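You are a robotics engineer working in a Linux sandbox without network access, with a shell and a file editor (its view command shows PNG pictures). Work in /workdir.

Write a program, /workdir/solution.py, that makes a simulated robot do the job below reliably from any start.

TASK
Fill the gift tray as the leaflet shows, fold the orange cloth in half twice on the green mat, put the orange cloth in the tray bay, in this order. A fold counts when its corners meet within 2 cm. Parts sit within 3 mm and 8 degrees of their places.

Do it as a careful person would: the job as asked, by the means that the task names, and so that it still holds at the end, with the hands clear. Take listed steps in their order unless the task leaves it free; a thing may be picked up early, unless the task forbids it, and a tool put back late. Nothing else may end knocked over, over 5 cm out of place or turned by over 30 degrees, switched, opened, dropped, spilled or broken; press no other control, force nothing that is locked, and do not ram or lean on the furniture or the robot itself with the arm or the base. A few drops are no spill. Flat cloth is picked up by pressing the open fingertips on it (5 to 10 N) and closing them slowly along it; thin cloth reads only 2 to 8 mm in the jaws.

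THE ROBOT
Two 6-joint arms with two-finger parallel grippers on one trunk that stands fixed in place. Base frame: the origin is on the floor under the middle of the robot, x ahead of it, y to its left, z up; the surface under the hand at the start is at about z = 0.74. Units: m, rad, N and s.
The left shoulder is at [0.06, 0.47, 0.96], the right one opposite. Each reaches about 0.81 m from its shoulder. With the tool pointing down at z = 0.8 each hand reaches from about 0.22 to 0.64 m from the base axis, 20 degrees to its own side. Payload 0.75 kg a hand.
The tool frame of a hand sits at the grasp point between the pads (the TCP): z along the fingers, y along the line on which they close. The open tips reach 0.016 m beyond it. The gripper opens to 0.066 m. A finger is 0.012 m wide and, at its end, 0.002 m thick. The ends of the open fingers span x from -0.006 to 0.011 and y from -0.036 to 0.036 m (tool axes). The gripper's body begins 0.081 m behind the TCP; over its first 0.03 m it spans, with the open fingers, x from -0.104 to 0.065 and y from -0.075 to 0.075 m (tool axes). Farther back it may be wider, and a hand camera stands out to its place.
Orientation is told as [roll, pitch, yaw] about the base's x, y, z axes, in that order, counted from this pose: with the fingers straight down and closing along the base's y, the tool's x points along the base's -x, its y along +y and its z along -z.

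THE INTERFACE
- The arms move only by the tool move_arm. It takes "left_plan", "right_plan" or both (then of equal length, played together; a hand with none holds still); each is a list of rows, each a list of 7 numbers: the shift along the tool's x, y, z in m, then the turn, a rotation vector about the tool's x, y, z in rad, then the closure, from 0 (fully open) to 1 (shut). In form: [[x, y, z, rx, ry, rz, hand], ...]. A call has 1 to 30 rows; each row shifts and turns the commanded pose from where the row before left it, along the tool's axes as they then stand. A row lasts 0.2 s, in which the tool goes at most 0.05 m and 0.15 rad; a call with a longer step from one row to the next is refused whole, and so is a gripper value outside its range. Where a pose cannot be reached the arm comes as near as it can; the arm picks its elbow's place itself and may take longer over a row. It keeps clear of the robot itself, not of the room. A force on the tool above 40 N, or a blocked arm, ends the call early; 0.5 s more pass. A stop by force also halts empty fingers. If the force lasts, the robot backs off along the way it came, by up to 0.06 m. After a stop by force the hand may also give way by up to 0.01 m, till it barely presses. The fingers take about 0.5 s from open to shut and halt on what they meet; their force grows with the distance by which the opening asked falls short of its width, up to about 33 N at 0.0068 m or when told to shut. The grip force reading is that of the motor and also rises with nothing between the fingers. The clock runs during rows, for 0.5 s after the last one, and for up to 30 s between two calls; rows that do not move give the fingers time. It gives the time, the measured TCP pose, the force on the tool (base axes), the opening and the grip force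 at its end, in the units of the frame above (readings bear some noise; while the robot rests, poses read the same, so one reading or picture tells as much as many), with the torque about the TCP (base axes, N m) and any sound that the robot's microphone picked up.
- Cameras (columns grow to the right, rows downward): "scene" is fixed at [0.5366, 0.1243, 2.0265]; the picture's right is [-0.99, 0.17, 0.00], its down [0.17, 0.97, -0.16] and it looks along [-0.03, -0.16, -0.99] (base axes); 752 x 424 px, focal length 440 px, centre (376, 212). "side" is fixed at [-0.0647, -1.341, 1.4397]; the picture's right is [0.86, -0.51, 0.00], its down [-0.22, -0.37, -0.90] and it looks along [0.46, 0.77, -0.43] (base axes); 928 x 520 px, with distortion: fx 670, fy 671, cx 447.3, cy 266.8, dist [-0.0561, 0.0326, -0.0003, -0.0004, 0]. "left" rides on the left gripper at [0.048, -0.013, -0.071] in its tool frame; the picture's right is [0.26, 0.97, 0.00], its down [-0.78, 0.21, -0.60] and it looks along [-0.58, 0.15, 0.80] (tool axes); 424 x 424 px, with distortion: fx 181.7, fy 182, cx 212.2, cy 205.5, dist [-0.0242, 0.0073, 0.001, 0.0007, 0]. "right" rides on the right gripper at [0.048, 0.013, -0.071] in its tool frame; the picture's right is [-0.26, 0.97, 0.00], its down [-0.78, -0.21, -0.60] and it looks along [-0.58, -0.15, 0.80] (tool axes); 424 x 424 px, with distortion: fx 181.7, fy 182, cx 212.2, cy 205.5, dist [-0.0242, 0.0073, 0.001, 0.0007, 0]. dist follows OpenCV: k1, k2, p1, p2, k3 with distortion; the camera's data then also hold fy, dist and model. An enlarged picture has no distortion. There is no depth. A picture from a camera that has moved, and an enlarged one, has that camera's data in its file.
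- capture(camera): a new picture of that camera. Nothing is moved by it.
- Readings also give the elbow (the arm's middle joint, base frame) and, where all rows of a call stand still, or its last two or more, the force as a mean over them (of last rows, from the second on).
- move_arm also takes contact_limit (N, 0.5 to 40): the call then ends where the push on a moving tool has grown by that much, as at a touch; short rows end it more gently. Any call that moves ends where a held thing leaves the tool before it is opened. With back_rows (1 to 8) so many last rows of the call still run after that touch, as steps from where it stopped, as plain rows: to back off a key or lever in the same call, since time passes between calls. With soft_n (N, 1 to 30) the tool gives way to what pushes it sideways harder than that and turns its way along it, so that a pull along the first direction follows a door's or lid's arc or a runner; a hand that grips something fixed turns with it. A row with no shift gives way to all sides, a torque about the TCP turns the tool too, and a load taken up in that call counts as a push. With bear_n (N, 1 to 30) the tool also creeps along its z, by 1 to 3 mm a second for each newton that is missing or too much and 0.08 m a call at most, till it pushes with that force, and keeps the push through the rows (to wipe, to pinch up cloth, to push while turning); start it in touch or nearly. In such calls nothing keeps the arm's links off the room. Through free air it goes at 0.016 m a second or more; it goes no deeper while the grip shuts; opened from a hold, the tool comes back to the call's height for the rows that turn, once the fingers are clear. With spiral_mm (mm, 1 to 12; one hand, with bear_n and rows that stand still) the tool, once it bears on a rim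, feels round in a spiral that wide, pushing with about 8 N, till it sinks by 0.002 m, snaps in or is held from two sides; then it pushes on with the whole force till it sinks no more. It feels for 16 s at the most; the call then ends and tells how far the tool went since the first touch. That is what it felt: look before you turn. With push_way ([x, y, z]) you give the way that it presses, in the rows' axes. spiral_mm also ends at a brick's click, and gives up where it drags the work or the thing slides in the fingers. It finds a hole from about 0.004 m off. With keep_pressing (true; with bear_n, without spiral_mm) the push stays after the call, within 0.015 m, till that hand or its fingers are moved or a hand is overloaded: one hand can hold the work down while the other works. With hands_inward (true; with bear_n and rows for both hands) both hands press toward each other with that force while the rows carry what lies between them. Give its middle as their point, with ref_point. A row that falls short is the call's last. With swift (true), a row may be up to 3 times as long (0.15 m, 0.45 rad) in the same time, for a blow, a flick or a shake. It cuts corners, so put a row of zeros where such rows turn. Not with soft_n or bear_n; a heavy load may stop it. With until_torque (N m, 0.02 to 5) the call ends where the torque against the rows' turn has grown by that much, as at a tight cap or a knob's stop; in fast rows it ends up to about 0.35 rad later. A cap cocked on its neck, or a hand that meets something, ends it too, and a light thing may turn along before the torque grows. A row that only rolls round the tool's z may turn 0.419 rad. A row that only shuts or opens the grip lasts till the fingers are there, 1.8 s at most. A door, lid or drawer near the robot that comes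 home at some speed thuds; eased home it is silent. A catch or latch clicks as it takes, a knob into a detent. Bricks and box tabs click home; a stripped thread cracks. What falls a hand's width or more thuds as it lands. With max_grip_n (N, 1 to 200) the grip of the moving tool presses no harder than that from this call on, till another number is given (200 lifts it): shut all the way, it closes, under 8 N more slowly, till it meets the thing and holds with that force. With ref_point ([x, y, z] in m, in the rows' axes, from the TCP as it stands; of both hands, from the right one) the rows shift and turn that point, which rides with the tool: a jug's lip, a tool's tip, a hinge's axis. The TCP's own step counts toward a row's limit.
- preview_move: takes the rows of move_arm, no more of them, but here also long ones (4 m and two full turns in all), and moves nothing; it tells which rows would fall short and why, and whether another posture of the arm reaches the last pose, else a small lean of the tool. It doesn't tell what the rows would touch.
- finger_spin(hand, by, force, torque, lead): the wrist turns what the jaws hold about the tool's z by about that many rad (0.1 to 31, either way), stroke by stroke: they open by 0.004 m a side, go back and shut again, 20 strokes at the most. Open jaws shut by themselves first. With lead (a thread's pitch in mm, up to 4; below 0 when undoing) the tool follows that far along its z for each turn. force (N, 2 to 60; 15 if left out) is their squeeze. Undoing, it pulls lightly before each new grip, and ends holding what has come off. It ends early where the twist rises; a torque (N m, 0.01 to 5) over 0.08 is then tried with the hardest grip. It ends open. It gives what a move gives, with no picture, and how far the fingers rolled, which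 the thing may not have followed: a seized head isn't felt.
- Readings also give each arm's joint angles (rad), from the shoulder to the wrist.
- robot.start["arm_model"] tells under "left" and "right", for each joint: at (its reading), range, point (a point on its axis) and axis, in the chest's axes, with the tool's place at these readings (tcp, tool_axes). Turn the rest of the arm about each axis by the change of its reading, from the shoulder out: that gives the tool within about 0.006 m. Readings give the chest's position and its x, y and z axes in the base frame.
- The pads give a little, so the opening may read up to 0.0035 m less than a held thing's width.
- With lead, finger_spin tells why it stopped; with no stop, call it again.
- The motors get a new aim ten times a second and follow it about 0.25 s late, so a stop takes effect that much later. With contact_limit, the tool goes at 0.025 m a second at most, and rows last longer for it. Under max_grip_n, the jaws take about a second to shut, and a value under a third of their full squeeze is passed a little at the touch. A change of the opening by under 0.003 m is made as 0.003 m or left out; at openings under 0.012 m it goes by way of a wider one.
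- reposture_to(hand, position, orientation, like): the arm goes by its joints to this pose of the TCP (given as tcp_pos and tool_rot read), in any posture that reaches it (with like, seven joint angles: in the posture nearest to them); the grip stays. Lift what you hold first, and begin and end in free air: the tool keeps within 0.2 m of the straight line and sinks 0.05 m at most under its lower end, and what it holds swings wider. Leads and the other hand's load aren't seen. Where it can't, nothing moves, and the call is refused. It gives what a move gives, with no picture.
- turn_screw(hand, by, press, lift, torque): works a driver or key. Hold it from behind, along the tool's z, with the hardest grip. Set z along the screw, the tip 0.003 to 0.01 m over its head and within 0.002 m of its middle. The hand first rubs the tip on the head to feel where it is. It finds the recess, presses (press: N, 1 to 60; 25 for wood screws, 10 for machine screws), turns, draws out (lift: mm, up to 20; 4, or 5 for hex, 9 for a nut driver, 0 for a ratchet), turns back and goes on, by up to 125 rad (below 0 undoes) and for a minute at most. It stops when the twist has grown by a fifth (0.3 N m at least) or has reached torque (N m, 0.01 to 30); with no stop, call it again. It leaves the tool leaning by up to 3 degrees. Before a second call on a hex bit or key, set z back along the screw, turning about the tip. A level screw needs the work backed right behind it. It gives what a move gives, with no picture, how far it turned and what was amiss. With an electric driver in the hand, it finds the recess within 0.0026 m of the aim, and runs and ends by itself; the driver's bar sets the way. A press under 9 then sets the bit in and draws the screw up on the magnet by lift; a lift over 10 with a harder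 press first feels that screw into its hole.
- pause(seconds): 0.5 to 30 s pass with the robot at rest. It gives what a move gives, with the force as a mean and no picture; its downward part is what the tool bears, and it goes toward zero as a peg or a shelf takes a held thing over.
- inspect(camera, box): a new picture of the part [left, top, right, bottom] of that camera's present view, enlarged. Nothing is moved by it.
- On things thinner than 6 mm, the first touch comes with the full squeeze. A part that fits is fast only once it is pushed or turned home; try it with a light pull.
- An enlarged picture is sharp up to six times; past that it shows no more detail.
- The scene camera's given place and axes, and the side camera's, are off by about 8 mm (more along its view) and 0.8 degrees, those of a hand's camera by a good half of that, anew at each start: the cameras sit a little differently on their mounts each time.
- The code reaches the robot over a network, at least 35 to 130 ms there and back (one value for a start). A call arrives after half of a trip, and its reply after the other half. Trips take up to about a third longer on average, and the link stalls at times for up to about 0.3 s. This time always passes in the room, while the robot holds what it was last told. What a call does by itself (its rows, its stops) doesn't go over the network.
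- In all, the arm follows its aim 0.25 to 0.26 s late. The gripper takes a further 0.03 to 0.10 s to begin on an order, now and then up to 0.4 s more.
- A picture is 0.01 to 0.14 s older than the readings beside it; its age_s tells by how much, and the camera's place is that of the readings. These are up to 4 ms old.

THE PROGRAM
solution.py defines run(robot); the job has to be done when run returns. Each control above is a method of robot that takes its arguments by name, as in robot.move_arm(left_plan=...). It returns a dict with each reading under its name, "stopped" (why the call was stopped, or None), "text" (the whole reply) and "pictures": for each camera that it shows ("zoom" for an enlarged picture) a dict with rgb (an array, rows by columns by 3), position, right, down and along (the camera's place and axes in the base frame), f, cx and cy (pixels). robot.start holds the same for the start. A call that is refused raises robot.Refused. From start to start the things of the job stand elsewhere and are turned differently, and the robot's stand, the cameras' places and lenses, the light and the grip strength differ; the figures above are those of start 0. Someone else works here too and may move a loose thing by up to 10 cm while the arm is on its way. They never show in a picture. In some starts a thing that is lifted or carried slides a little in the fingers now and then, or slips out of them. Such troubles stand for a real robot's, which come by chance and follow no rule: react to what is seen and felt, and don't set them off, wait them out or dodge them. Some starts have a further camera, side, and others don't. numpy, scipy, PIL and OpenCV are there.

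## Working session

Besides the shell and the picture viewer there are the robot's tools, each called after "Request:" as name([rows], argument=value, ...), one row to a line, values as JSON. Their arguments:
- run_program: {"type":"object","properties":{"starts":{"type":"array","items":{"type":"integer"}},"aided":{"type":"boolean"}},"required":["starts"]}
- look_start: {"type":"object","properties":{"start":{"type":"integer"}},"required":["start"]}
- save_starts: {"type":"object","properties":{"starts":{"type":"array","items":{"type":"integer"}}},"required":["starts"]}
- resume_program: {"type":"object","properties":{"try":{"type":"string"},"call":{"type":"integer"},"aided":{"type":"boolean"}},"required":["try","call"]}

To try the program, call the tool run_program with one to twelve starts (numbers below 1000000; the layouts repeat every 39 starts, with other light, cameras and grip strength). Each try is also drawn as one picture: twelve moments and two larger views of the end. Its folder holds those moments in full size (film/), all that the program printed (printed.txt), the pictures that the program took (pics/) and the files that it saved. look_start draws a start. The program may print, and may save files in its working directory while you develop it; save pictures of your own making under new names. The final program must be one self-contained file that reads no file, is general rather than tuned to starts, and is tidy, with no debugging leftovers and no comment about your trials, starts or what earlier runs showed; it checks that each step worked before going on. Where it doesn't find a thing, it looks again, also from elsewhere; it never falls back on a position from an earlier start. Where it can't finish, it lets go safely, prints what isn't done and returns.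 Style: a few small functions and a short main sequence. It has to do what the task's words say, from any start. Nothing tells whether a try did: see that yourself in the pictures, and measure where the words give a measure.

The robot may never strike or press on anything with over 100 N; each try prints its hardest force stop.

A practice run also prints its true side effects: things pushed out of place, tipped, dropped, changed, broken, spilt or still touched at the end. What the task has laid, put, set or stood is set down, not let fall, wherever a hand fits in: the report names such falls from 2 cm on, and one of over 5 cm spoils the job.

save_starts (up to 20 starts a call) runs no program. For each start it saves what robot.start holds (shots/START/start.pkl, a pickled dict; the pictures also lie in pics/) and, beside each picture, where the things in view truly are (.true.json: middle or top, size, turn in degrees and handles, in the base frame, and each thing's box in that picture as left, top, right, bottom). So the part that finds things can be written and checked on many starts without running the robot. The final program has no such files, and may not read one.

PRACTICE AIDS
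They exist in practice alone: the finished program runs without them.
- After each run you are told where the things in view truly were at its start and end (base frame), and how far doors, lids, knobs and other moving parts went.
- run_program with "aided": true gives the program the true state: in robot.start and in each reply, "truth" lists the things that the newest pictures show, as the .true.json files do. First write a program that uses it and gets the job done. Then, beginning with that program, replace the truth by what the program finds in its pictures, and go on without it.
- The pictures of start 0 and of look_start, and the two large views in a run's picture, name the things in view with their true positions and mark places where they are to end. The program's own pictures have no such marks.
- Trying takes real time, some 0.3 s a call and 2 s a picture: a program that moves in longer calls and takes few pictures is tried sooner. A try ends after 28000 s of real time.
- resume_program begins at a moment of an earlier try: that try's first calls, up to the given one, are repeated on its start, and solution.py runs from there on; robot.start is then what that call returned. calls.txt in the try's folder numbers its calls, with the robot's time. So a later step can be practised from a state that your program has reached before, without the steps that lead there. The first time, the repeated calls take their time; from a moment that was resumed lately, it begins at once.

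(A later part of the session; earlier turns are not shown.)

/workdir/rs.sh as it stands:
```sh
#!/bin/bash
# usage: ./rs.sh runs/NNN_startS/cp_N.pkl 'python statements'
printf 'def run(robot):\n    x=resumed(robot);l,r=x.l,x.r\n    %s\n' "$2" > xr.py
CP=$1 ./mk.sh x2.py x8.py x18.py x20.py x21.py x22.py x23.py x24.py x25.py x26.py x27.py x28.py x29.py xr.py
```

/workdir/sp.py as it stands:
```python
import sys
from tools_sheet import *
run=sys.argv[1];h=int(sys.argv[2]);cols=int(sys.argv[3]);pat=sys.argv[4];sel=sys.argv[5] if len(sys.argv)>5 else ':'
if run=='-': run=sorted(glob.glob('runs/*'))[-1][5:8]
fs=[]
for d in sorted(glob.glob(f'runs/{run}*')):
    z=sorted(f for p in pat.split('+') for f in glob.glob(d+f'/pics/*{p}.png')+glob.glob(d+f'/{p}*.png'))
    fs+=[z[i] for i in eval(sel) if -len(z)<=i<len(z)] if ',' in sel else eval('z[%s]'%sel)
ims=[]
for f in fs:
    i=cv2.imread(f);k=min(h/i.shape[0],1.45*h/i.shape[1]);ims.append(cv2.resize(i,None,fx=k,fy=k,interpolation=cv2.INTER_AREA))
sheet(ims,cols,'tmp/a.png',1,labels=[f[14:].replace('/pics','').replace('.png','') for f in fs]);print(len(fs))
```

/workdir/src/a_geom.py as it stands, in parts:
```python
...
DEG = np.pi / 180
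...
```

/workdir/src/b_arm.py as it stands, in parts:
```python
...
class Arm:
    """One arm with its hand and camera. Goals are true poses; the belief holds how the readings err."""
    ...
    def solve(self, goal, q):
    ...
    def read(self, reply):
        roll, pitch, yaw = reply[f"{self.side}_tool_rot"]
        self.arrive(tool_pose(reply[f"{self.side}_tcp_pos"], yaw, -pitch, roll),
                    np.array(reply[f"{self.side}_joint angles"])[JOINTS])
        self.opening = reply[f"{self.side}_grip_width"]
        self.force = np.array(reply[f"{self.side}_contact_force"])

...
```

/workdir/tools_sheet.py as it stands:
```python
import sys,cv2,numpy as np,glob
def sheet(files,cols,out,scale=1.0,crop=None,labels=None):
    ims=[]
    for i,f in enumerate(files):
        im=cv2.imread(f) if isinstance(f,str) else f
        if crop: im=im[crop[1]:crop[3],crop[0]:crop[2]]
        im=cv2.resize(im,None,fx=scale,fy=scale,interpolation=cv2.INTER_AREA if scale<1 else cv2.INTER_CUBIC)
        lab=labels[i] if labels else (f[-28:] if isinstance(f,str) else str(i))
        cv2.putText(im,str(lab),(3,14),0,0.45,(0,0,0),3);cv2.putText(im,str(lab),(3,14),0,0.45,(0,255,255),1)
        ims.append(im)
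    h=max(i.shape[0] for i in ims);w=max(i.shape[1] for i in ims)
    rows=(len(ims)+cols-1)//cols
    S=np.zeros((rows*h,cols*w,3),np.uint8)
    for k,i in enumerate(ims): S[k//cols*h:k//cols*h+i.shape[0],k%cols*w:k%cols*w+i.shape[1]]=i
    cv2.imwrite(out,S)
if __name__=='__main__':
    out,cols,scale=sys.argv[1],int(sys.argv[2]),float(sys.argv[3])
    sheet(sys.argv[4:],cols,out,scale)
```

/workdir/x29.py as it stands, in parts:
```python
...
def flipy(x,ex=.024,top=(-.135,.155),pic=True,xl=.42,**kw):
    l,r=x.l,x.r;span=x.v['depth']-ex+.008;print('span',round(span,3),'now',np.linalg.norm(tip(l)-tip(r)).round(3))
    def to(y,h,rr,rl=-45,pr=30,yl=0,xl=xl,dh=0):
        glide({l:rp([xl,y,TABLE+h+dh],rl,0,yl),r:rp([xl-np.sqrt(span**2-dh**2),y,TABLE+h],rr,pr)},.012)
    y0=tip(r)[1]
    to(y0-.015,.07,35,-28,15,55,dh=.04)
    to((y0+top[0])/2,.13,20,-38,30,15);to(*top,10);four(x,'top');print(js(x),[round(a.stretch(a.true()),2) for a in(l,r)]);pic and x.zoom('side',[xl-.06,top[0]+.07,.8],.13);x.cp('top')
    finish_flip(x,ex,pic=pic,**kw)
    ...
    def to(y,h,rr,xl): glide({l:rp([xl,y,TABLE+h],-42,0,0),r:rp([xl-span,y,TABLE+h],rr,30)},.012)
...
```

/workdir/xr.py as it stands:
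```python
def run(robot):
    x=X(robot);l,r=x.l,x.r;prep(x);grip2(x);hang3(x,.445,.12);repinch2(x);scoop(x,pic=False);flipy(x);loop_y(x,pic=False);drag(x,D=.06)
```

Request:
run_program(starts=[30,20,27], aided=true)

```text
start 30: the program ran to its end; ended at 136 s after 92 calls; force stops 0; side effects: none; picture: runs/063_start30/film.png
truly, at the start (base frame, m): incense stand middle [0.526, -0.207, 0.757], turned -169.0 degrees; blue powder jar middle [0.605, -0.418, 0.765], turned 145.0 degrees; brass bell middle [0.572, -0.301, 0.779], turned 139.0 degrees; green powder jar middle [0.358, -0.265, 0.765], turned -14.0 degrees; brass candlestick middle [0.279, -0.298, 0.763], turned -128.0 degrees; white candle middle [0.461, -0.225, 0.765], turned -2.0 degrees; stubby incense stick middle [0.427, -0.302, 0.758], turned 3.0 degrees; orange cloth middle [0.439, 0.009, 0.742], its own corners [[0.257, 0.16, 0.74], [0.282, -0.168, 0.74], [0.621, -0.144, 0.74], [0.596, 0.185, 0.74]], 100% lying open; green mat top [0.547, -0.18, 0.74], turned -90.0 degrees; tray bay top [0.365, -0.485, 0.745], turned -90.0 degrees; red-lined gift tray middle [0.396, -0.485, 0.752], turned -90.0 degrees; leaflet middle [0.768, -0.468, 0.873], turned -82.0 degrees
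truly, at the end (base frame, m): incense stand middle [0.526, -0.207, 0.757], turned -169.0 degrees; blue powder jar middle [0.605, -0.418, 0.765], turned 145.0 degrees; brass bell middle [0.572, -0.301, 0.779], turned 139.0 degrees; green powder jar middle [0.358, -0.265, 0.765], turned -14.0 degrees; brass candlestick middle [0.279, -0.298, 0.763], turned -128.0 degrees; white candle middle [0.461, -0.225, 0.765], turned -2.0 degrees; stubby incense stick middle [0.427, -0.302, 0.758], turned 3.0 degrees; orange cloth middle [0.436, 0.066, 0.749], its own corners [[0.383, 0.141, 0.745], [0.403, 0.022, 0.746], [0.393, -0.039, 0.74], [0.449, 0.189, 0.743]], 17% lying open; green mat top [0.547, -0.18, 0.74], turned -90.0 degrees; tray bay top [0.365, -0.485, 0.745], turned -90.0 degrees; red-lined gift tray middle [0.396, -0.485, 0.752], turned -90.0 degrees; floor fan vanes middle [0.447, 0.684, 0.99], turned to 0.0 degrees (shut 0.0, open 180.0)
truly, parts that move: floor fan vanes turns from 0 (shut) to 180 (open) degrees: 0 at the start, 0 to 0 on the way, 0 at the end
checkpoint pinched 24
   laid bottom 338 top 337 left [-6. -4. -1.] right [-7. -3. -1.] hands 291 Fy 3.9 -11.2 1.5 1.8
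released L (444,267,82) right pair (319,-54,0) (8,4,1) left pair (308,283,0) (4,2,1) 20.1 19.2
checkpoint released 31
light l t=65 miss [ 3.  -0.1  8.7] [0.2 0.5 0.3] Fz 1.7 w 0.0018 32.8 
repinched L (451,-26,9) right pair (322,-55,0) (7,4,1) left pair (308,282,0) (4,2,1) 1.8 19.2
sail L (421,-12,74) right pair (322,-54,2) (9,6,1) left pair (308,282,0) (5,2,1) 1.8 19.2
checkpoint sail 41
under L (421,-12,74) right pair (322,-55,3) (10,6,2) left pair (308,282,0) (5,3,1) 1.8 66.0
slid L (421,-12,74) right pair (321,-55,4) (10,6,3) left pair (308,282,0) (5,3,1) 1.8 66.0
shut L (421,-12,74) right pair (317,-49,28) (8,8,3) left pair (309,279,0) (6,4,1) 1.8 1.8
shut r t=81 miss [-4.8  4.2  2.4] [-0.2  0.3 -0.4] Fz 3.3 w 0.0018 33.0 
checkpoint scooped 52
span 0.112 now 0.101
top C3 321,201,0 C0(6,4,1) C1(-22,-253,94) C2(-31,-258,93) max 280
[22 52 87] [65  2  1] [np.float64(0.56), np.float64(0.37)]
checkpoint top 57
STOPPED stopped in row 21 (right hand): the arm was blocked; the commanded pose is now the measured one
low C3 426,254,7 C0(-79,-76,20) C1(-50,-44,270) C2(-56,-39,271) max 279
laid C3 408,241,0 C0(-38,-66,15) C1(-61,-210,33) C2(-61,-211,36) max 223
[ 57  49 -22] [-34  87  71] [np.float64(0.48), np.float64(0.6)]
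checkpoint laid2 66
FOLD2 C3 413,245,0 C0(-43,-74,16) C1(-24,-190,3) C2(-30,-226,5) max 228
checkpoint fold2 72
loop 0.438 0.023 0.077
pinned C3 414,246,1 C0(-44,-75,15) C1(-13,-180,11) C2(-29,-230,4) max 232
shut C3 425,231,1 C0(-51,-62,2) C1(-42,-190,5) C2(-48,-213,20) max 219
shut r t=125 miss [-14.5 -32.3   2.3] [-0.1 -0.5  0.4] Fz 4.6 w 0.0021 8.0 
checkpoint loop held 80
lifted C3 436,220,2 C0(-59,-50,2) C1(-51,-170,19) C2(-74,-209,63) max 230
dragged C3 445,199,0 C0(-64,-43,7) C1(-34,-174,2) C2(-50,-207,70) max 224
down C3 447,188,0 C0(-64,-45,8) C1(-44,-166,6) C2(-54,-213,26) max 221
END C3 449,189,3 C0(-66,-48,2) C1(-46,-167,3) C2(-56,-228,-3) max 235

start 20: the program ran to its end; ended at 138 s after 92 calls; force stops 4, the hardest at 70 N; side effects: none; picture: runs/063_start20/film.png
truly, at the start (base frame, m): incense stand middle [0.441, -0.216, 0.757], turned 123.0 degrees; blue powder jar middle [0.556, -0.294, 0.765], turned 106.0 degrees; brass bell middle [0.447, -0.288, 0.779], turned -110.0 degrees; green powder jar middle [0.585, -0.22, 0.765], turned -39.0 degrees; brass candlestick middle [0.362, -0.216, 0.763], turned 79.0 degrees; white candle middle [0.36, -0.303, 0.765], turned -97.0 degrees; stubby incense stick middle [0.3, -0.198, 0.758], turned -62.0 degrees; orange cloth middle [0.436, 0.045, 0.742], its own corners [[0.227, 0.156, 0.74], [0.318, -0.161, 0.74], [0.645, -0.068, 0.74], [0.554, 0.25, 0.74]], 100% lying open; green mat top [0.547, -0.18, 0.74], turned -90.0 degrees; tray bay top [0.365, -0.485, 0.745], turned -90.0 degrees; red-lined gift tray middle [0.396, -0.485, 0.752], turned -90.0 degrees
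truly, at the end (base frame, m): incense stand middle [0.441, -0.216, 0.757], turned 123.0 degrees; blue powder jar middle [0.556, -0.294, 0.765], turned 106.0 degrees; brass bell middle [0.447, -0.288, 0.779], turned -110.0 degrees; green powder jar middle [0.585, -0.22, 0.765], turned -39.0 degrees; brass candlestick middle [0.384, -0.222, 0.755], turned -175.0 degrees; white candle middle [0.36, -0.303, 0.765], turned -97.0 degrees; stubby incense stick middle [0.3, -0.198, 0.758], turned -62.0 degrees; orange cloth middle [0.313, 0.21, 0.754], its own corners [[0.369, 0.154, 0.74], [0.311, 0.13, 0.758], [0.36, 0.126, 0.763], [0.341, 0.135, 0.74]], 18% lying open; green mat top [0.547, -0.18, 0.74], turned -90.0 degrees; tray bay top [0.365, -0.485, 0.745], turned -90.0 degrees; red-lined gift tray middle [0.396, -0.485, 0.752], turned -90.0 degrees; floor fan vanes middle [0.447, 0.684, 0.99], turned to 0.0 degrees (shut 0.0, open 180.0)
truly, parts that move: floor fan vanes turns from 0 (shut) to 180 (open) degrees: 0 at the start, 0 to 0 on the way, 0 at the end
checkpoint pinched 24
   laid bottom 339 top 337 left [ 4. -3. -1.] right [ 0. -1. -1.] hands 291 Fy 3.8 12.1 1.6 1.6
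released L (444,268,78) right pair (312,-52,0) (1,2,1) left pair (308,285,0) (-5,2,1) 19.2 20.0
checkpoint released 31
light l t=72 miss [1.9 0.3 3.8] [ 0.5  0.1 -0. ] Fz 1.0 w 0.0016 23.5 
repinched L (449,-24,4) right pair (314,-54,0) (3,1,1) left pair (308,284,0) (-5,2,1) 1.6 20.0
sail L (420,-11,75) right pair (318,-56,5) (5,2,2) left pair (310,282,0) (-5,2,1) 1.6 20.0
checkpoint sail 41
under L (420,-11,75) right pair (318,-58,8) (5,1,1) left pair (310,280,0) (-5,2,1) 1.6 65.6
slid L (420,-11,75) right pair (318,-58,8) (5,1,1) left pair (310,280,0) (-5,2,1) 1.6 65.6
shut L (420,-11,75) right pair (312,-50,30) (5,1,1) left pair (312,276,0) (-5,3,1) 1.6 1.6
shut r t=88 miss [-10.1   6.6  -0. ] [-0.1  1.3 -0.3] Fz 2.9 w 0.0016 24.0 
checkpoint scooped 52
span 0.118 now 0.11
top C3 320,199,0 C0(-6,1,1) C1(-30,-254,97) C2(-34,-252,93) max 274
[24 52 90] [68  4 -9] [np.float64(0.56), np.float64(0.36)]
checkpoint top 57
low C3 343,71,0 C0(34,13,0) C1(99,83,114) C2(87,95,115) max 173
STOPPED stopped in row 5 (right hand): the arm was blocked; the commanded pose is now the measured one
STOPPED stopped in row 8 (right hand): the force on the tool passed its limit at 70 N (the readings are from after the stop); the commanded pose is now the me
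laid C3 341,135,0 C0(29,19,0) C1(41,-7,75) C2(34,-8,75) max 86
[-26  29  76] [ 93  32 -25] [np.float64(0.27), np.float64(0.53)]
checkpoint laid2 66
FOLD2 C3 341,135,0 C0(28,19,0) C1(-30,-5,18) C2(19,-9,23) max 65
checkpoint fold2 72
loop 0.36 -0.18 0.021
pinned C3 341,135,0 C0(28,19,0) C1(-30,-5,18) C2(19,-9,23) max 65
shut C3 341,135,0 C0(28,19,0) C1(-30,-5,18) C2(19,-9,23) max 65
shut r t=119 miss [ 18.2 -24.2  22.8] [-1.  -2.1  0.3] Fz 3.3 w 0.038 0.3 stopped in row 4 (right hand): the force on the tool passed its limit 
checkpoint loop held 80
lifted C3 341,135,0 C0(28,19,0) C1(-30,-5,18) C2(19,-9,23) max 65
STOPPED stopped in row 1 (right hand): the held thing left the tool; the commanded pose is now the measured one
dragged C3 341,135,0 C0(28,19,0) C1(-30,-5,18) C2(19,-9,23) max 65
down C3 341,135,0 C0(28,19,0) C1(-30,-5,18) C2(19,-9,23) max 65
END C3 341,135,0 C0(28,19,0) C1(-30,-5,18) C2(19,-9,23) max 65

start 27: the program ran to its end; ended at 152 s after 96 calls; force stops 1, the hardest at 40 N; side effects: none; picture: runs/063_start27/film.png
truly, at the start (base frame, m): incense stand middle [0.525, -0.314, 0.757], turned -153.0 degrees; blue powder jar middle [0.499, -0.257, 0.765], turned -121.0 degrees; brass bell middle [0.665, -0.249, 0.779], turned 115.0 degrees; green powder jar middle [0.668, -0.36, 0.765], turned 100.0 degrees; brass candlestick middle [0.395, -0.237, 0.763], turned -125.0 degrees; white candle middle [0.453, -0.316, 0.765], turned 129.0 degrees; stubby incense stick middle [0.568, -0.272, 0.758], turned 13.0 degrees; orange cloth middle [0.486, 0.018, 0.742], its own corners [[0.305, 0.17, 0.74], [0.327, -0.158, 0.74], [0.667, -0.136, 0.74], [0.644, 0.193, 0.74]], 100% lying open; green mat top [0.597, -0.18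, 0.74], turned -90.0 degrees; tray bay top [0.415, -0.485, 0.745], turned -90.0 degrees; red-lined gift tray middle [0.446, -0.485, 0.752], turned -90.0 degrees
truly, at the end (base frame, m): incense stand middle [0.525, -0.314, 0.757], turned -153.0 degrees; blue powder jar middle [0.499, -0.257, 0.765], turned -121.0 degrees; brass bell middle [0.665, -0.249, 0.779], turned 115.0 degrees; green powder jar middle [0.668, -0.36, 0.765], turned 100.0 degrees; brass candlestick middle [0.402, -0.205, 0.755], turned 175.0 degrees; white candle middle [0.453, -0.316, 0.765], turned 129.0 degrees; stubby incense stick middle [0.568, -0.272, 0.758], turned 13.0 degrees; orange cloth middle [0.378, -0.037, 0.759], its own corners [[0.307, 0.05, 0.744], [0.369, 0.013, 0.772], [0.33, 0.016, 0.781], [0.318, 0.054, 0.74]], 20% lying open; green mat top [0.597, -0.18, 0.74], turned -90.0 degrees; tray bay top [0.415, -0.485, 0.745], turned -90.0 degrees; red-lined gift tray middle [0.446, -0.485, 0.752], turned -90.0 degrees
truly, parts that move: floor fan vanes turns from 0 (shut) to 180 (open) degrees: 0 at the start, 0 to 0 on the way, 0 at the end
checkpoint pinched 24
   laid bottom 335 top 337 left [ 4. -3. -1.] right [ 5. -5. -2.] hands 276 Fy 3.8 12.7 1.9 1.7
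released L (441,258,81) right pair (312,-52,2) (-4,6,0) left pair (303,282,0) (-4,0,1) 19.9 20.2
checkpoint released 31
light l t=78 miss [0.7 3.4 2.7] [ 0.2 -0.  -0.3] Fz 2.3 w 0.0017 33.0 
repinched L (447,-16,3) right pair (314,-53,7) (-1,6,0) left pair (302,281,0) (-4,0,1) 1.7 20.2
sail L (422,-9,78) right pair (322,-54,1) (0,7,0) left pair (306,280,0) (-4,0,1) 1.7 20.2
checkpoint sail 41
under L (422,-9,78) right pair (326,-57,1) (0,8,0) left pair (308,275,0) (-4,0,1) 1.7 65.0
slid L (422,-9,78) right pair (324,-55,8) (1,7,-3) left pair (308,274,0) (-4,1,1) 1.7 65.5
shut L (422,-9,78) right pair (327,-48,30) (-2,11,1) left pair (308,274,0) (-3,1,1) 1.7 1.7
shut r t=94 miss [1.1 2.4 1.3] [-0.7  0.3 -0.3] Fz 2.2 w 0.0017 33.0 
checkpoint scooped 52
span 0.117 now 0.101
top C3 324,91,0 C0(-5,1,1) C1(-45,-154,186) C2(-46,-161,190) max 253
[35 50 34] [138 -14 -82] [np.float64(0.59), np.float64(0.35)]
checkpoint top 57
STOPPED stopped in row 7 (right hand): the arm was blocked; the commanded pose is now the measured one
low C3 317,53,0 C0(-12,-17,0) C1(-9,-19,220) C2(-10,-22,217) max 221
laid C3 317,53,0 C0(-14,-6,1) C1(-2,-20,224) C2(-3,-23,220) max 225
[41 44 21] [ 165    2 -103] [np.float64(0.55), np.float64(0.41)]
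checkpoint laid2 66
STOPPED stopped in row 7 (right hand): the arm was blocked (hand on the other arm); the commanded pose is now the measured one
FOLD2 C3 318,54,0 C0(-11,-4,4) C1(36,-33,24) C2(18,-37,42) max 59
checkpoint fold2 72
loop 0.383 -0.003 0.136
pinned C3 318,54,0 C0(-11,-4,4) C1(51,-41,32) C2(12,-38,41) max 77
shut C3 318,54,0 C0(-11,-4,4) C1(51,-41,32) C2(12,-38,41) max 77
shut r t=146 miss [-270.1 -407.   173.7] [ 47.3 110.5  32.4] Fz -5.4 w 0.0461 0.0 
checkpoint loop held 84
lifted C3 318,54,0 C0(-11,-4,4) C1(51,-41,32) C2(12,-38,41) max 77
dragged C3 318,54,0 C0(-11,-4,4) C1(51,-41,32) C2(12,-38,41) max 77
down C3 318,54,0 C0(-11,-4,4) C1(51,-41,32) C2(12,-38,41) max 77
END C3 318,54,0 C0(-11,-4,4) C1(51,-41,32) C2(12,-38,41) max 77
```

```bash
cd /workdir; python3 sp.py - 230 6 right+zoom "(-7,-6,-5,-4,-2,-1)"
```

```text
18
```

View /workdir/tmp/a.png

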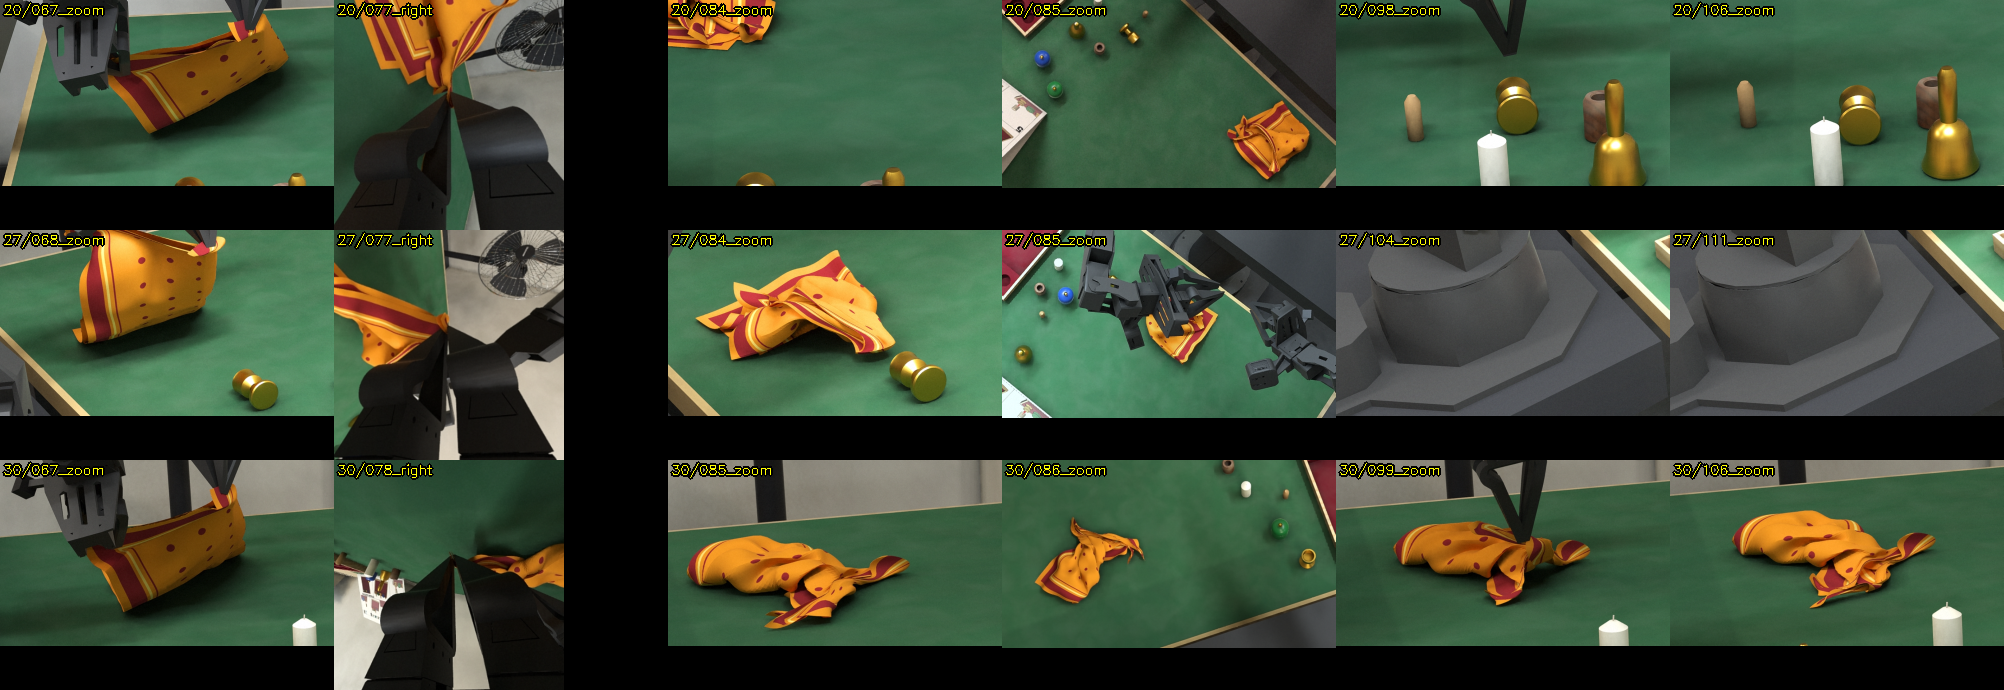

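```bash
cd /workdir; python3 - <<'EOF'
s=open('x29.py').read()
s=s.replace("""    to(y0-.015,.07,35,-28,15,55,dh=.04)
    to((y0+top[0])/2,.13,20,-38,30,15);to(*top,10);four""","""    to(y0-.015,.065,28,-35,-3,65,dh=.04)
    to((y0+top[0])/2,.12,8,-42,8,30,dh=.02);to(*top,-2,-45,22);four""")
s+='''
_rows=Arm.rows
def rows_checked(a,path,closures):
    q=a.q;low=9
    for T in path: q=a.solve(T,q);low=min(low,q[4])
    if low<15*DEG or abs(q[[3,5]]).max()>165*DEG: print('WRIST',a.side,round(low/DEG),np.round(q/DEG))
    return _rows(a,path,closures)
Arm.rows=rows_checked
'''
open('x29.py','w').write(s)
EOF
./rs.sh runs/063_start20/cp_52.pkl 'flipy(x);loop_y(x,pic=False);drag(x,D=.06)'
```

```text
(no output)
```

Request:
resume_program(try="063_start20", call=52, aided=true)

```text
start 20: the program ran to its end; ended at 130 s after 40 calls; force stops 1, the hardest at 40 N; side effects: none; picture: runs/064_start20/film.png
truly, at the start (base frame, m): incense stand middle [0.441, -0.216, 0.757], turned 123.0 degrees; blue powder jar middle [0.556, -0.294, 0.765], turned 106.0 degrees; brass bell middle [0.447, -0.288, 0.779], turned -110.0 degrees; green powder jar middle [0.585, -0.22, 0.765], turned -39.0 degrees; brass candlestick middle [0.362, -0.216, 0.763], turned 79.0 degrees; white candle middle [0.36, -0.303, 0.765], turned -97.0 degrees; stubby incense stick middle [0.3, -0.198, 0.758], turned -62.0 degrees; orange cloth middle [0.436, 0.045, 0.742], its own corners [[0.227, 0.156, 0.74], [0.318, -0.161, 0.74], [0.645, -0.068, 0.74], [0.554, 0.25, 0.74]], 100% lying open; green mat top [0.547, -0.18, 0.74], turned -90.0 degrees; tray bay top [0.365, -0.485, 0.745], turned -90.0 degrees; red-lined gift tray middle [0.396, -0.485, 0.752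], turned -90.0 degrees
truly, at the end (base frame, m): incense stand middle [0.441, -0.216, 0.757], turned 123.0 degrees; blue powder jar middle [0.556, -0.294, 0.765], turned 106.0 degrees; brass bell middle [0.447, -0.288, 0.779], turned -110.0 degrees; green powder jar middle [0.585, -0.22, 0.765], turned -39.0 degrees; brass candlestick middle [0.362, -0.191, 0.755], turned -15.0 degrees; white candle middle [0.36, -0.303, 0.765], turned -97.0 degrees; stubby incense stick middle [0.3, -0.198, 0.758], turned -62.0 degrees; orange cloth middle [0.387, -0.028, 0.745], its own corners [[0.303, 0.026, 0.741], [0.323, 0.051, 0.74], [0.312, 0.044, 0.74], [0.306, 0.016, 0.74]], 19% lying open; green mat top [0.547, -0.18, 0.74], turned -90.0 degrees; tray bay top [0.365, -0.485, 0.745], turned -90.0 degrees; red-lined gift tray middle [0.396, -0.485, 0.752], turned -90.0 degrees; floor fan vanes middle [0.447, 0.684, 0.99], turned to 0.0 degrees (shut 0.0, open 180.0)
truly, parts that move: floor fan vanes turns from 0 (shut) to 180 (open) degrees: 0 at the start, 0 to 0 on the way, 0 at the end
span 0.118 now 0.11
top C3 311,89,0 C0(-6,2,1) C1(-24,-221,177) C2(-26,-223,163) max 285
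[35 51 41] [-26  57  72] [np.float64(0.58), np.float64(0.4)]
checkpoint top 57
low C3 308,75,0 C0(-5,2,1) C1(0,-75,127) C2(-2,-79,113) max 148
laid C3 308,74,0 C0(-5,3,1) C1(0,-25,47) C2(-3,-31,34) max 54
[64 37 -8] [-34  89  68] [np.float64(0.48), np.float64(0.59)]
checkpoint laid2 66
FOLD2 C3 309,75,0 C0(-3,4,1) C1(16,21,0) C2(11,19,0) max 26
checkpoint fold2 72
loop 0.386 -0.058 0.158
pinned C3 309,74,0 C0(-3,5,1) C1(16,23,0) C2(11,20,0) max 28
shut C3 307,71,1 C0(-3,6,2) C1(17,26,-1) C2(9,28,-1) max 31
shut r t=120 miss [ 3.7 -0.4  2.9] [-0.1 -0.1  0.3] Fz 9.8 w 0.002 11.3 
checkpoint loop held 80
lifted C3 306,73,0 C0(-3,7,1) C1(16,24,0) C2(9,30,0) max 31
dragged C3 307,22,0 C0(-4,9,0) C1(18,43,0) C2(8,41,8) max 47
down C3 307,17,0 C0(-4,9,1) C1(19,38,0) C2(10,35,6) max 42
END C3 306,16,0 C0(-3,10,1) C1(17,35,0) C2(6,28,0) max 39
```

```bash
cd /workdir; python3 sp.py - 250 6 right+zoom "(-7,-6,-5,-4,-2,-1)"
```

```text
6
```

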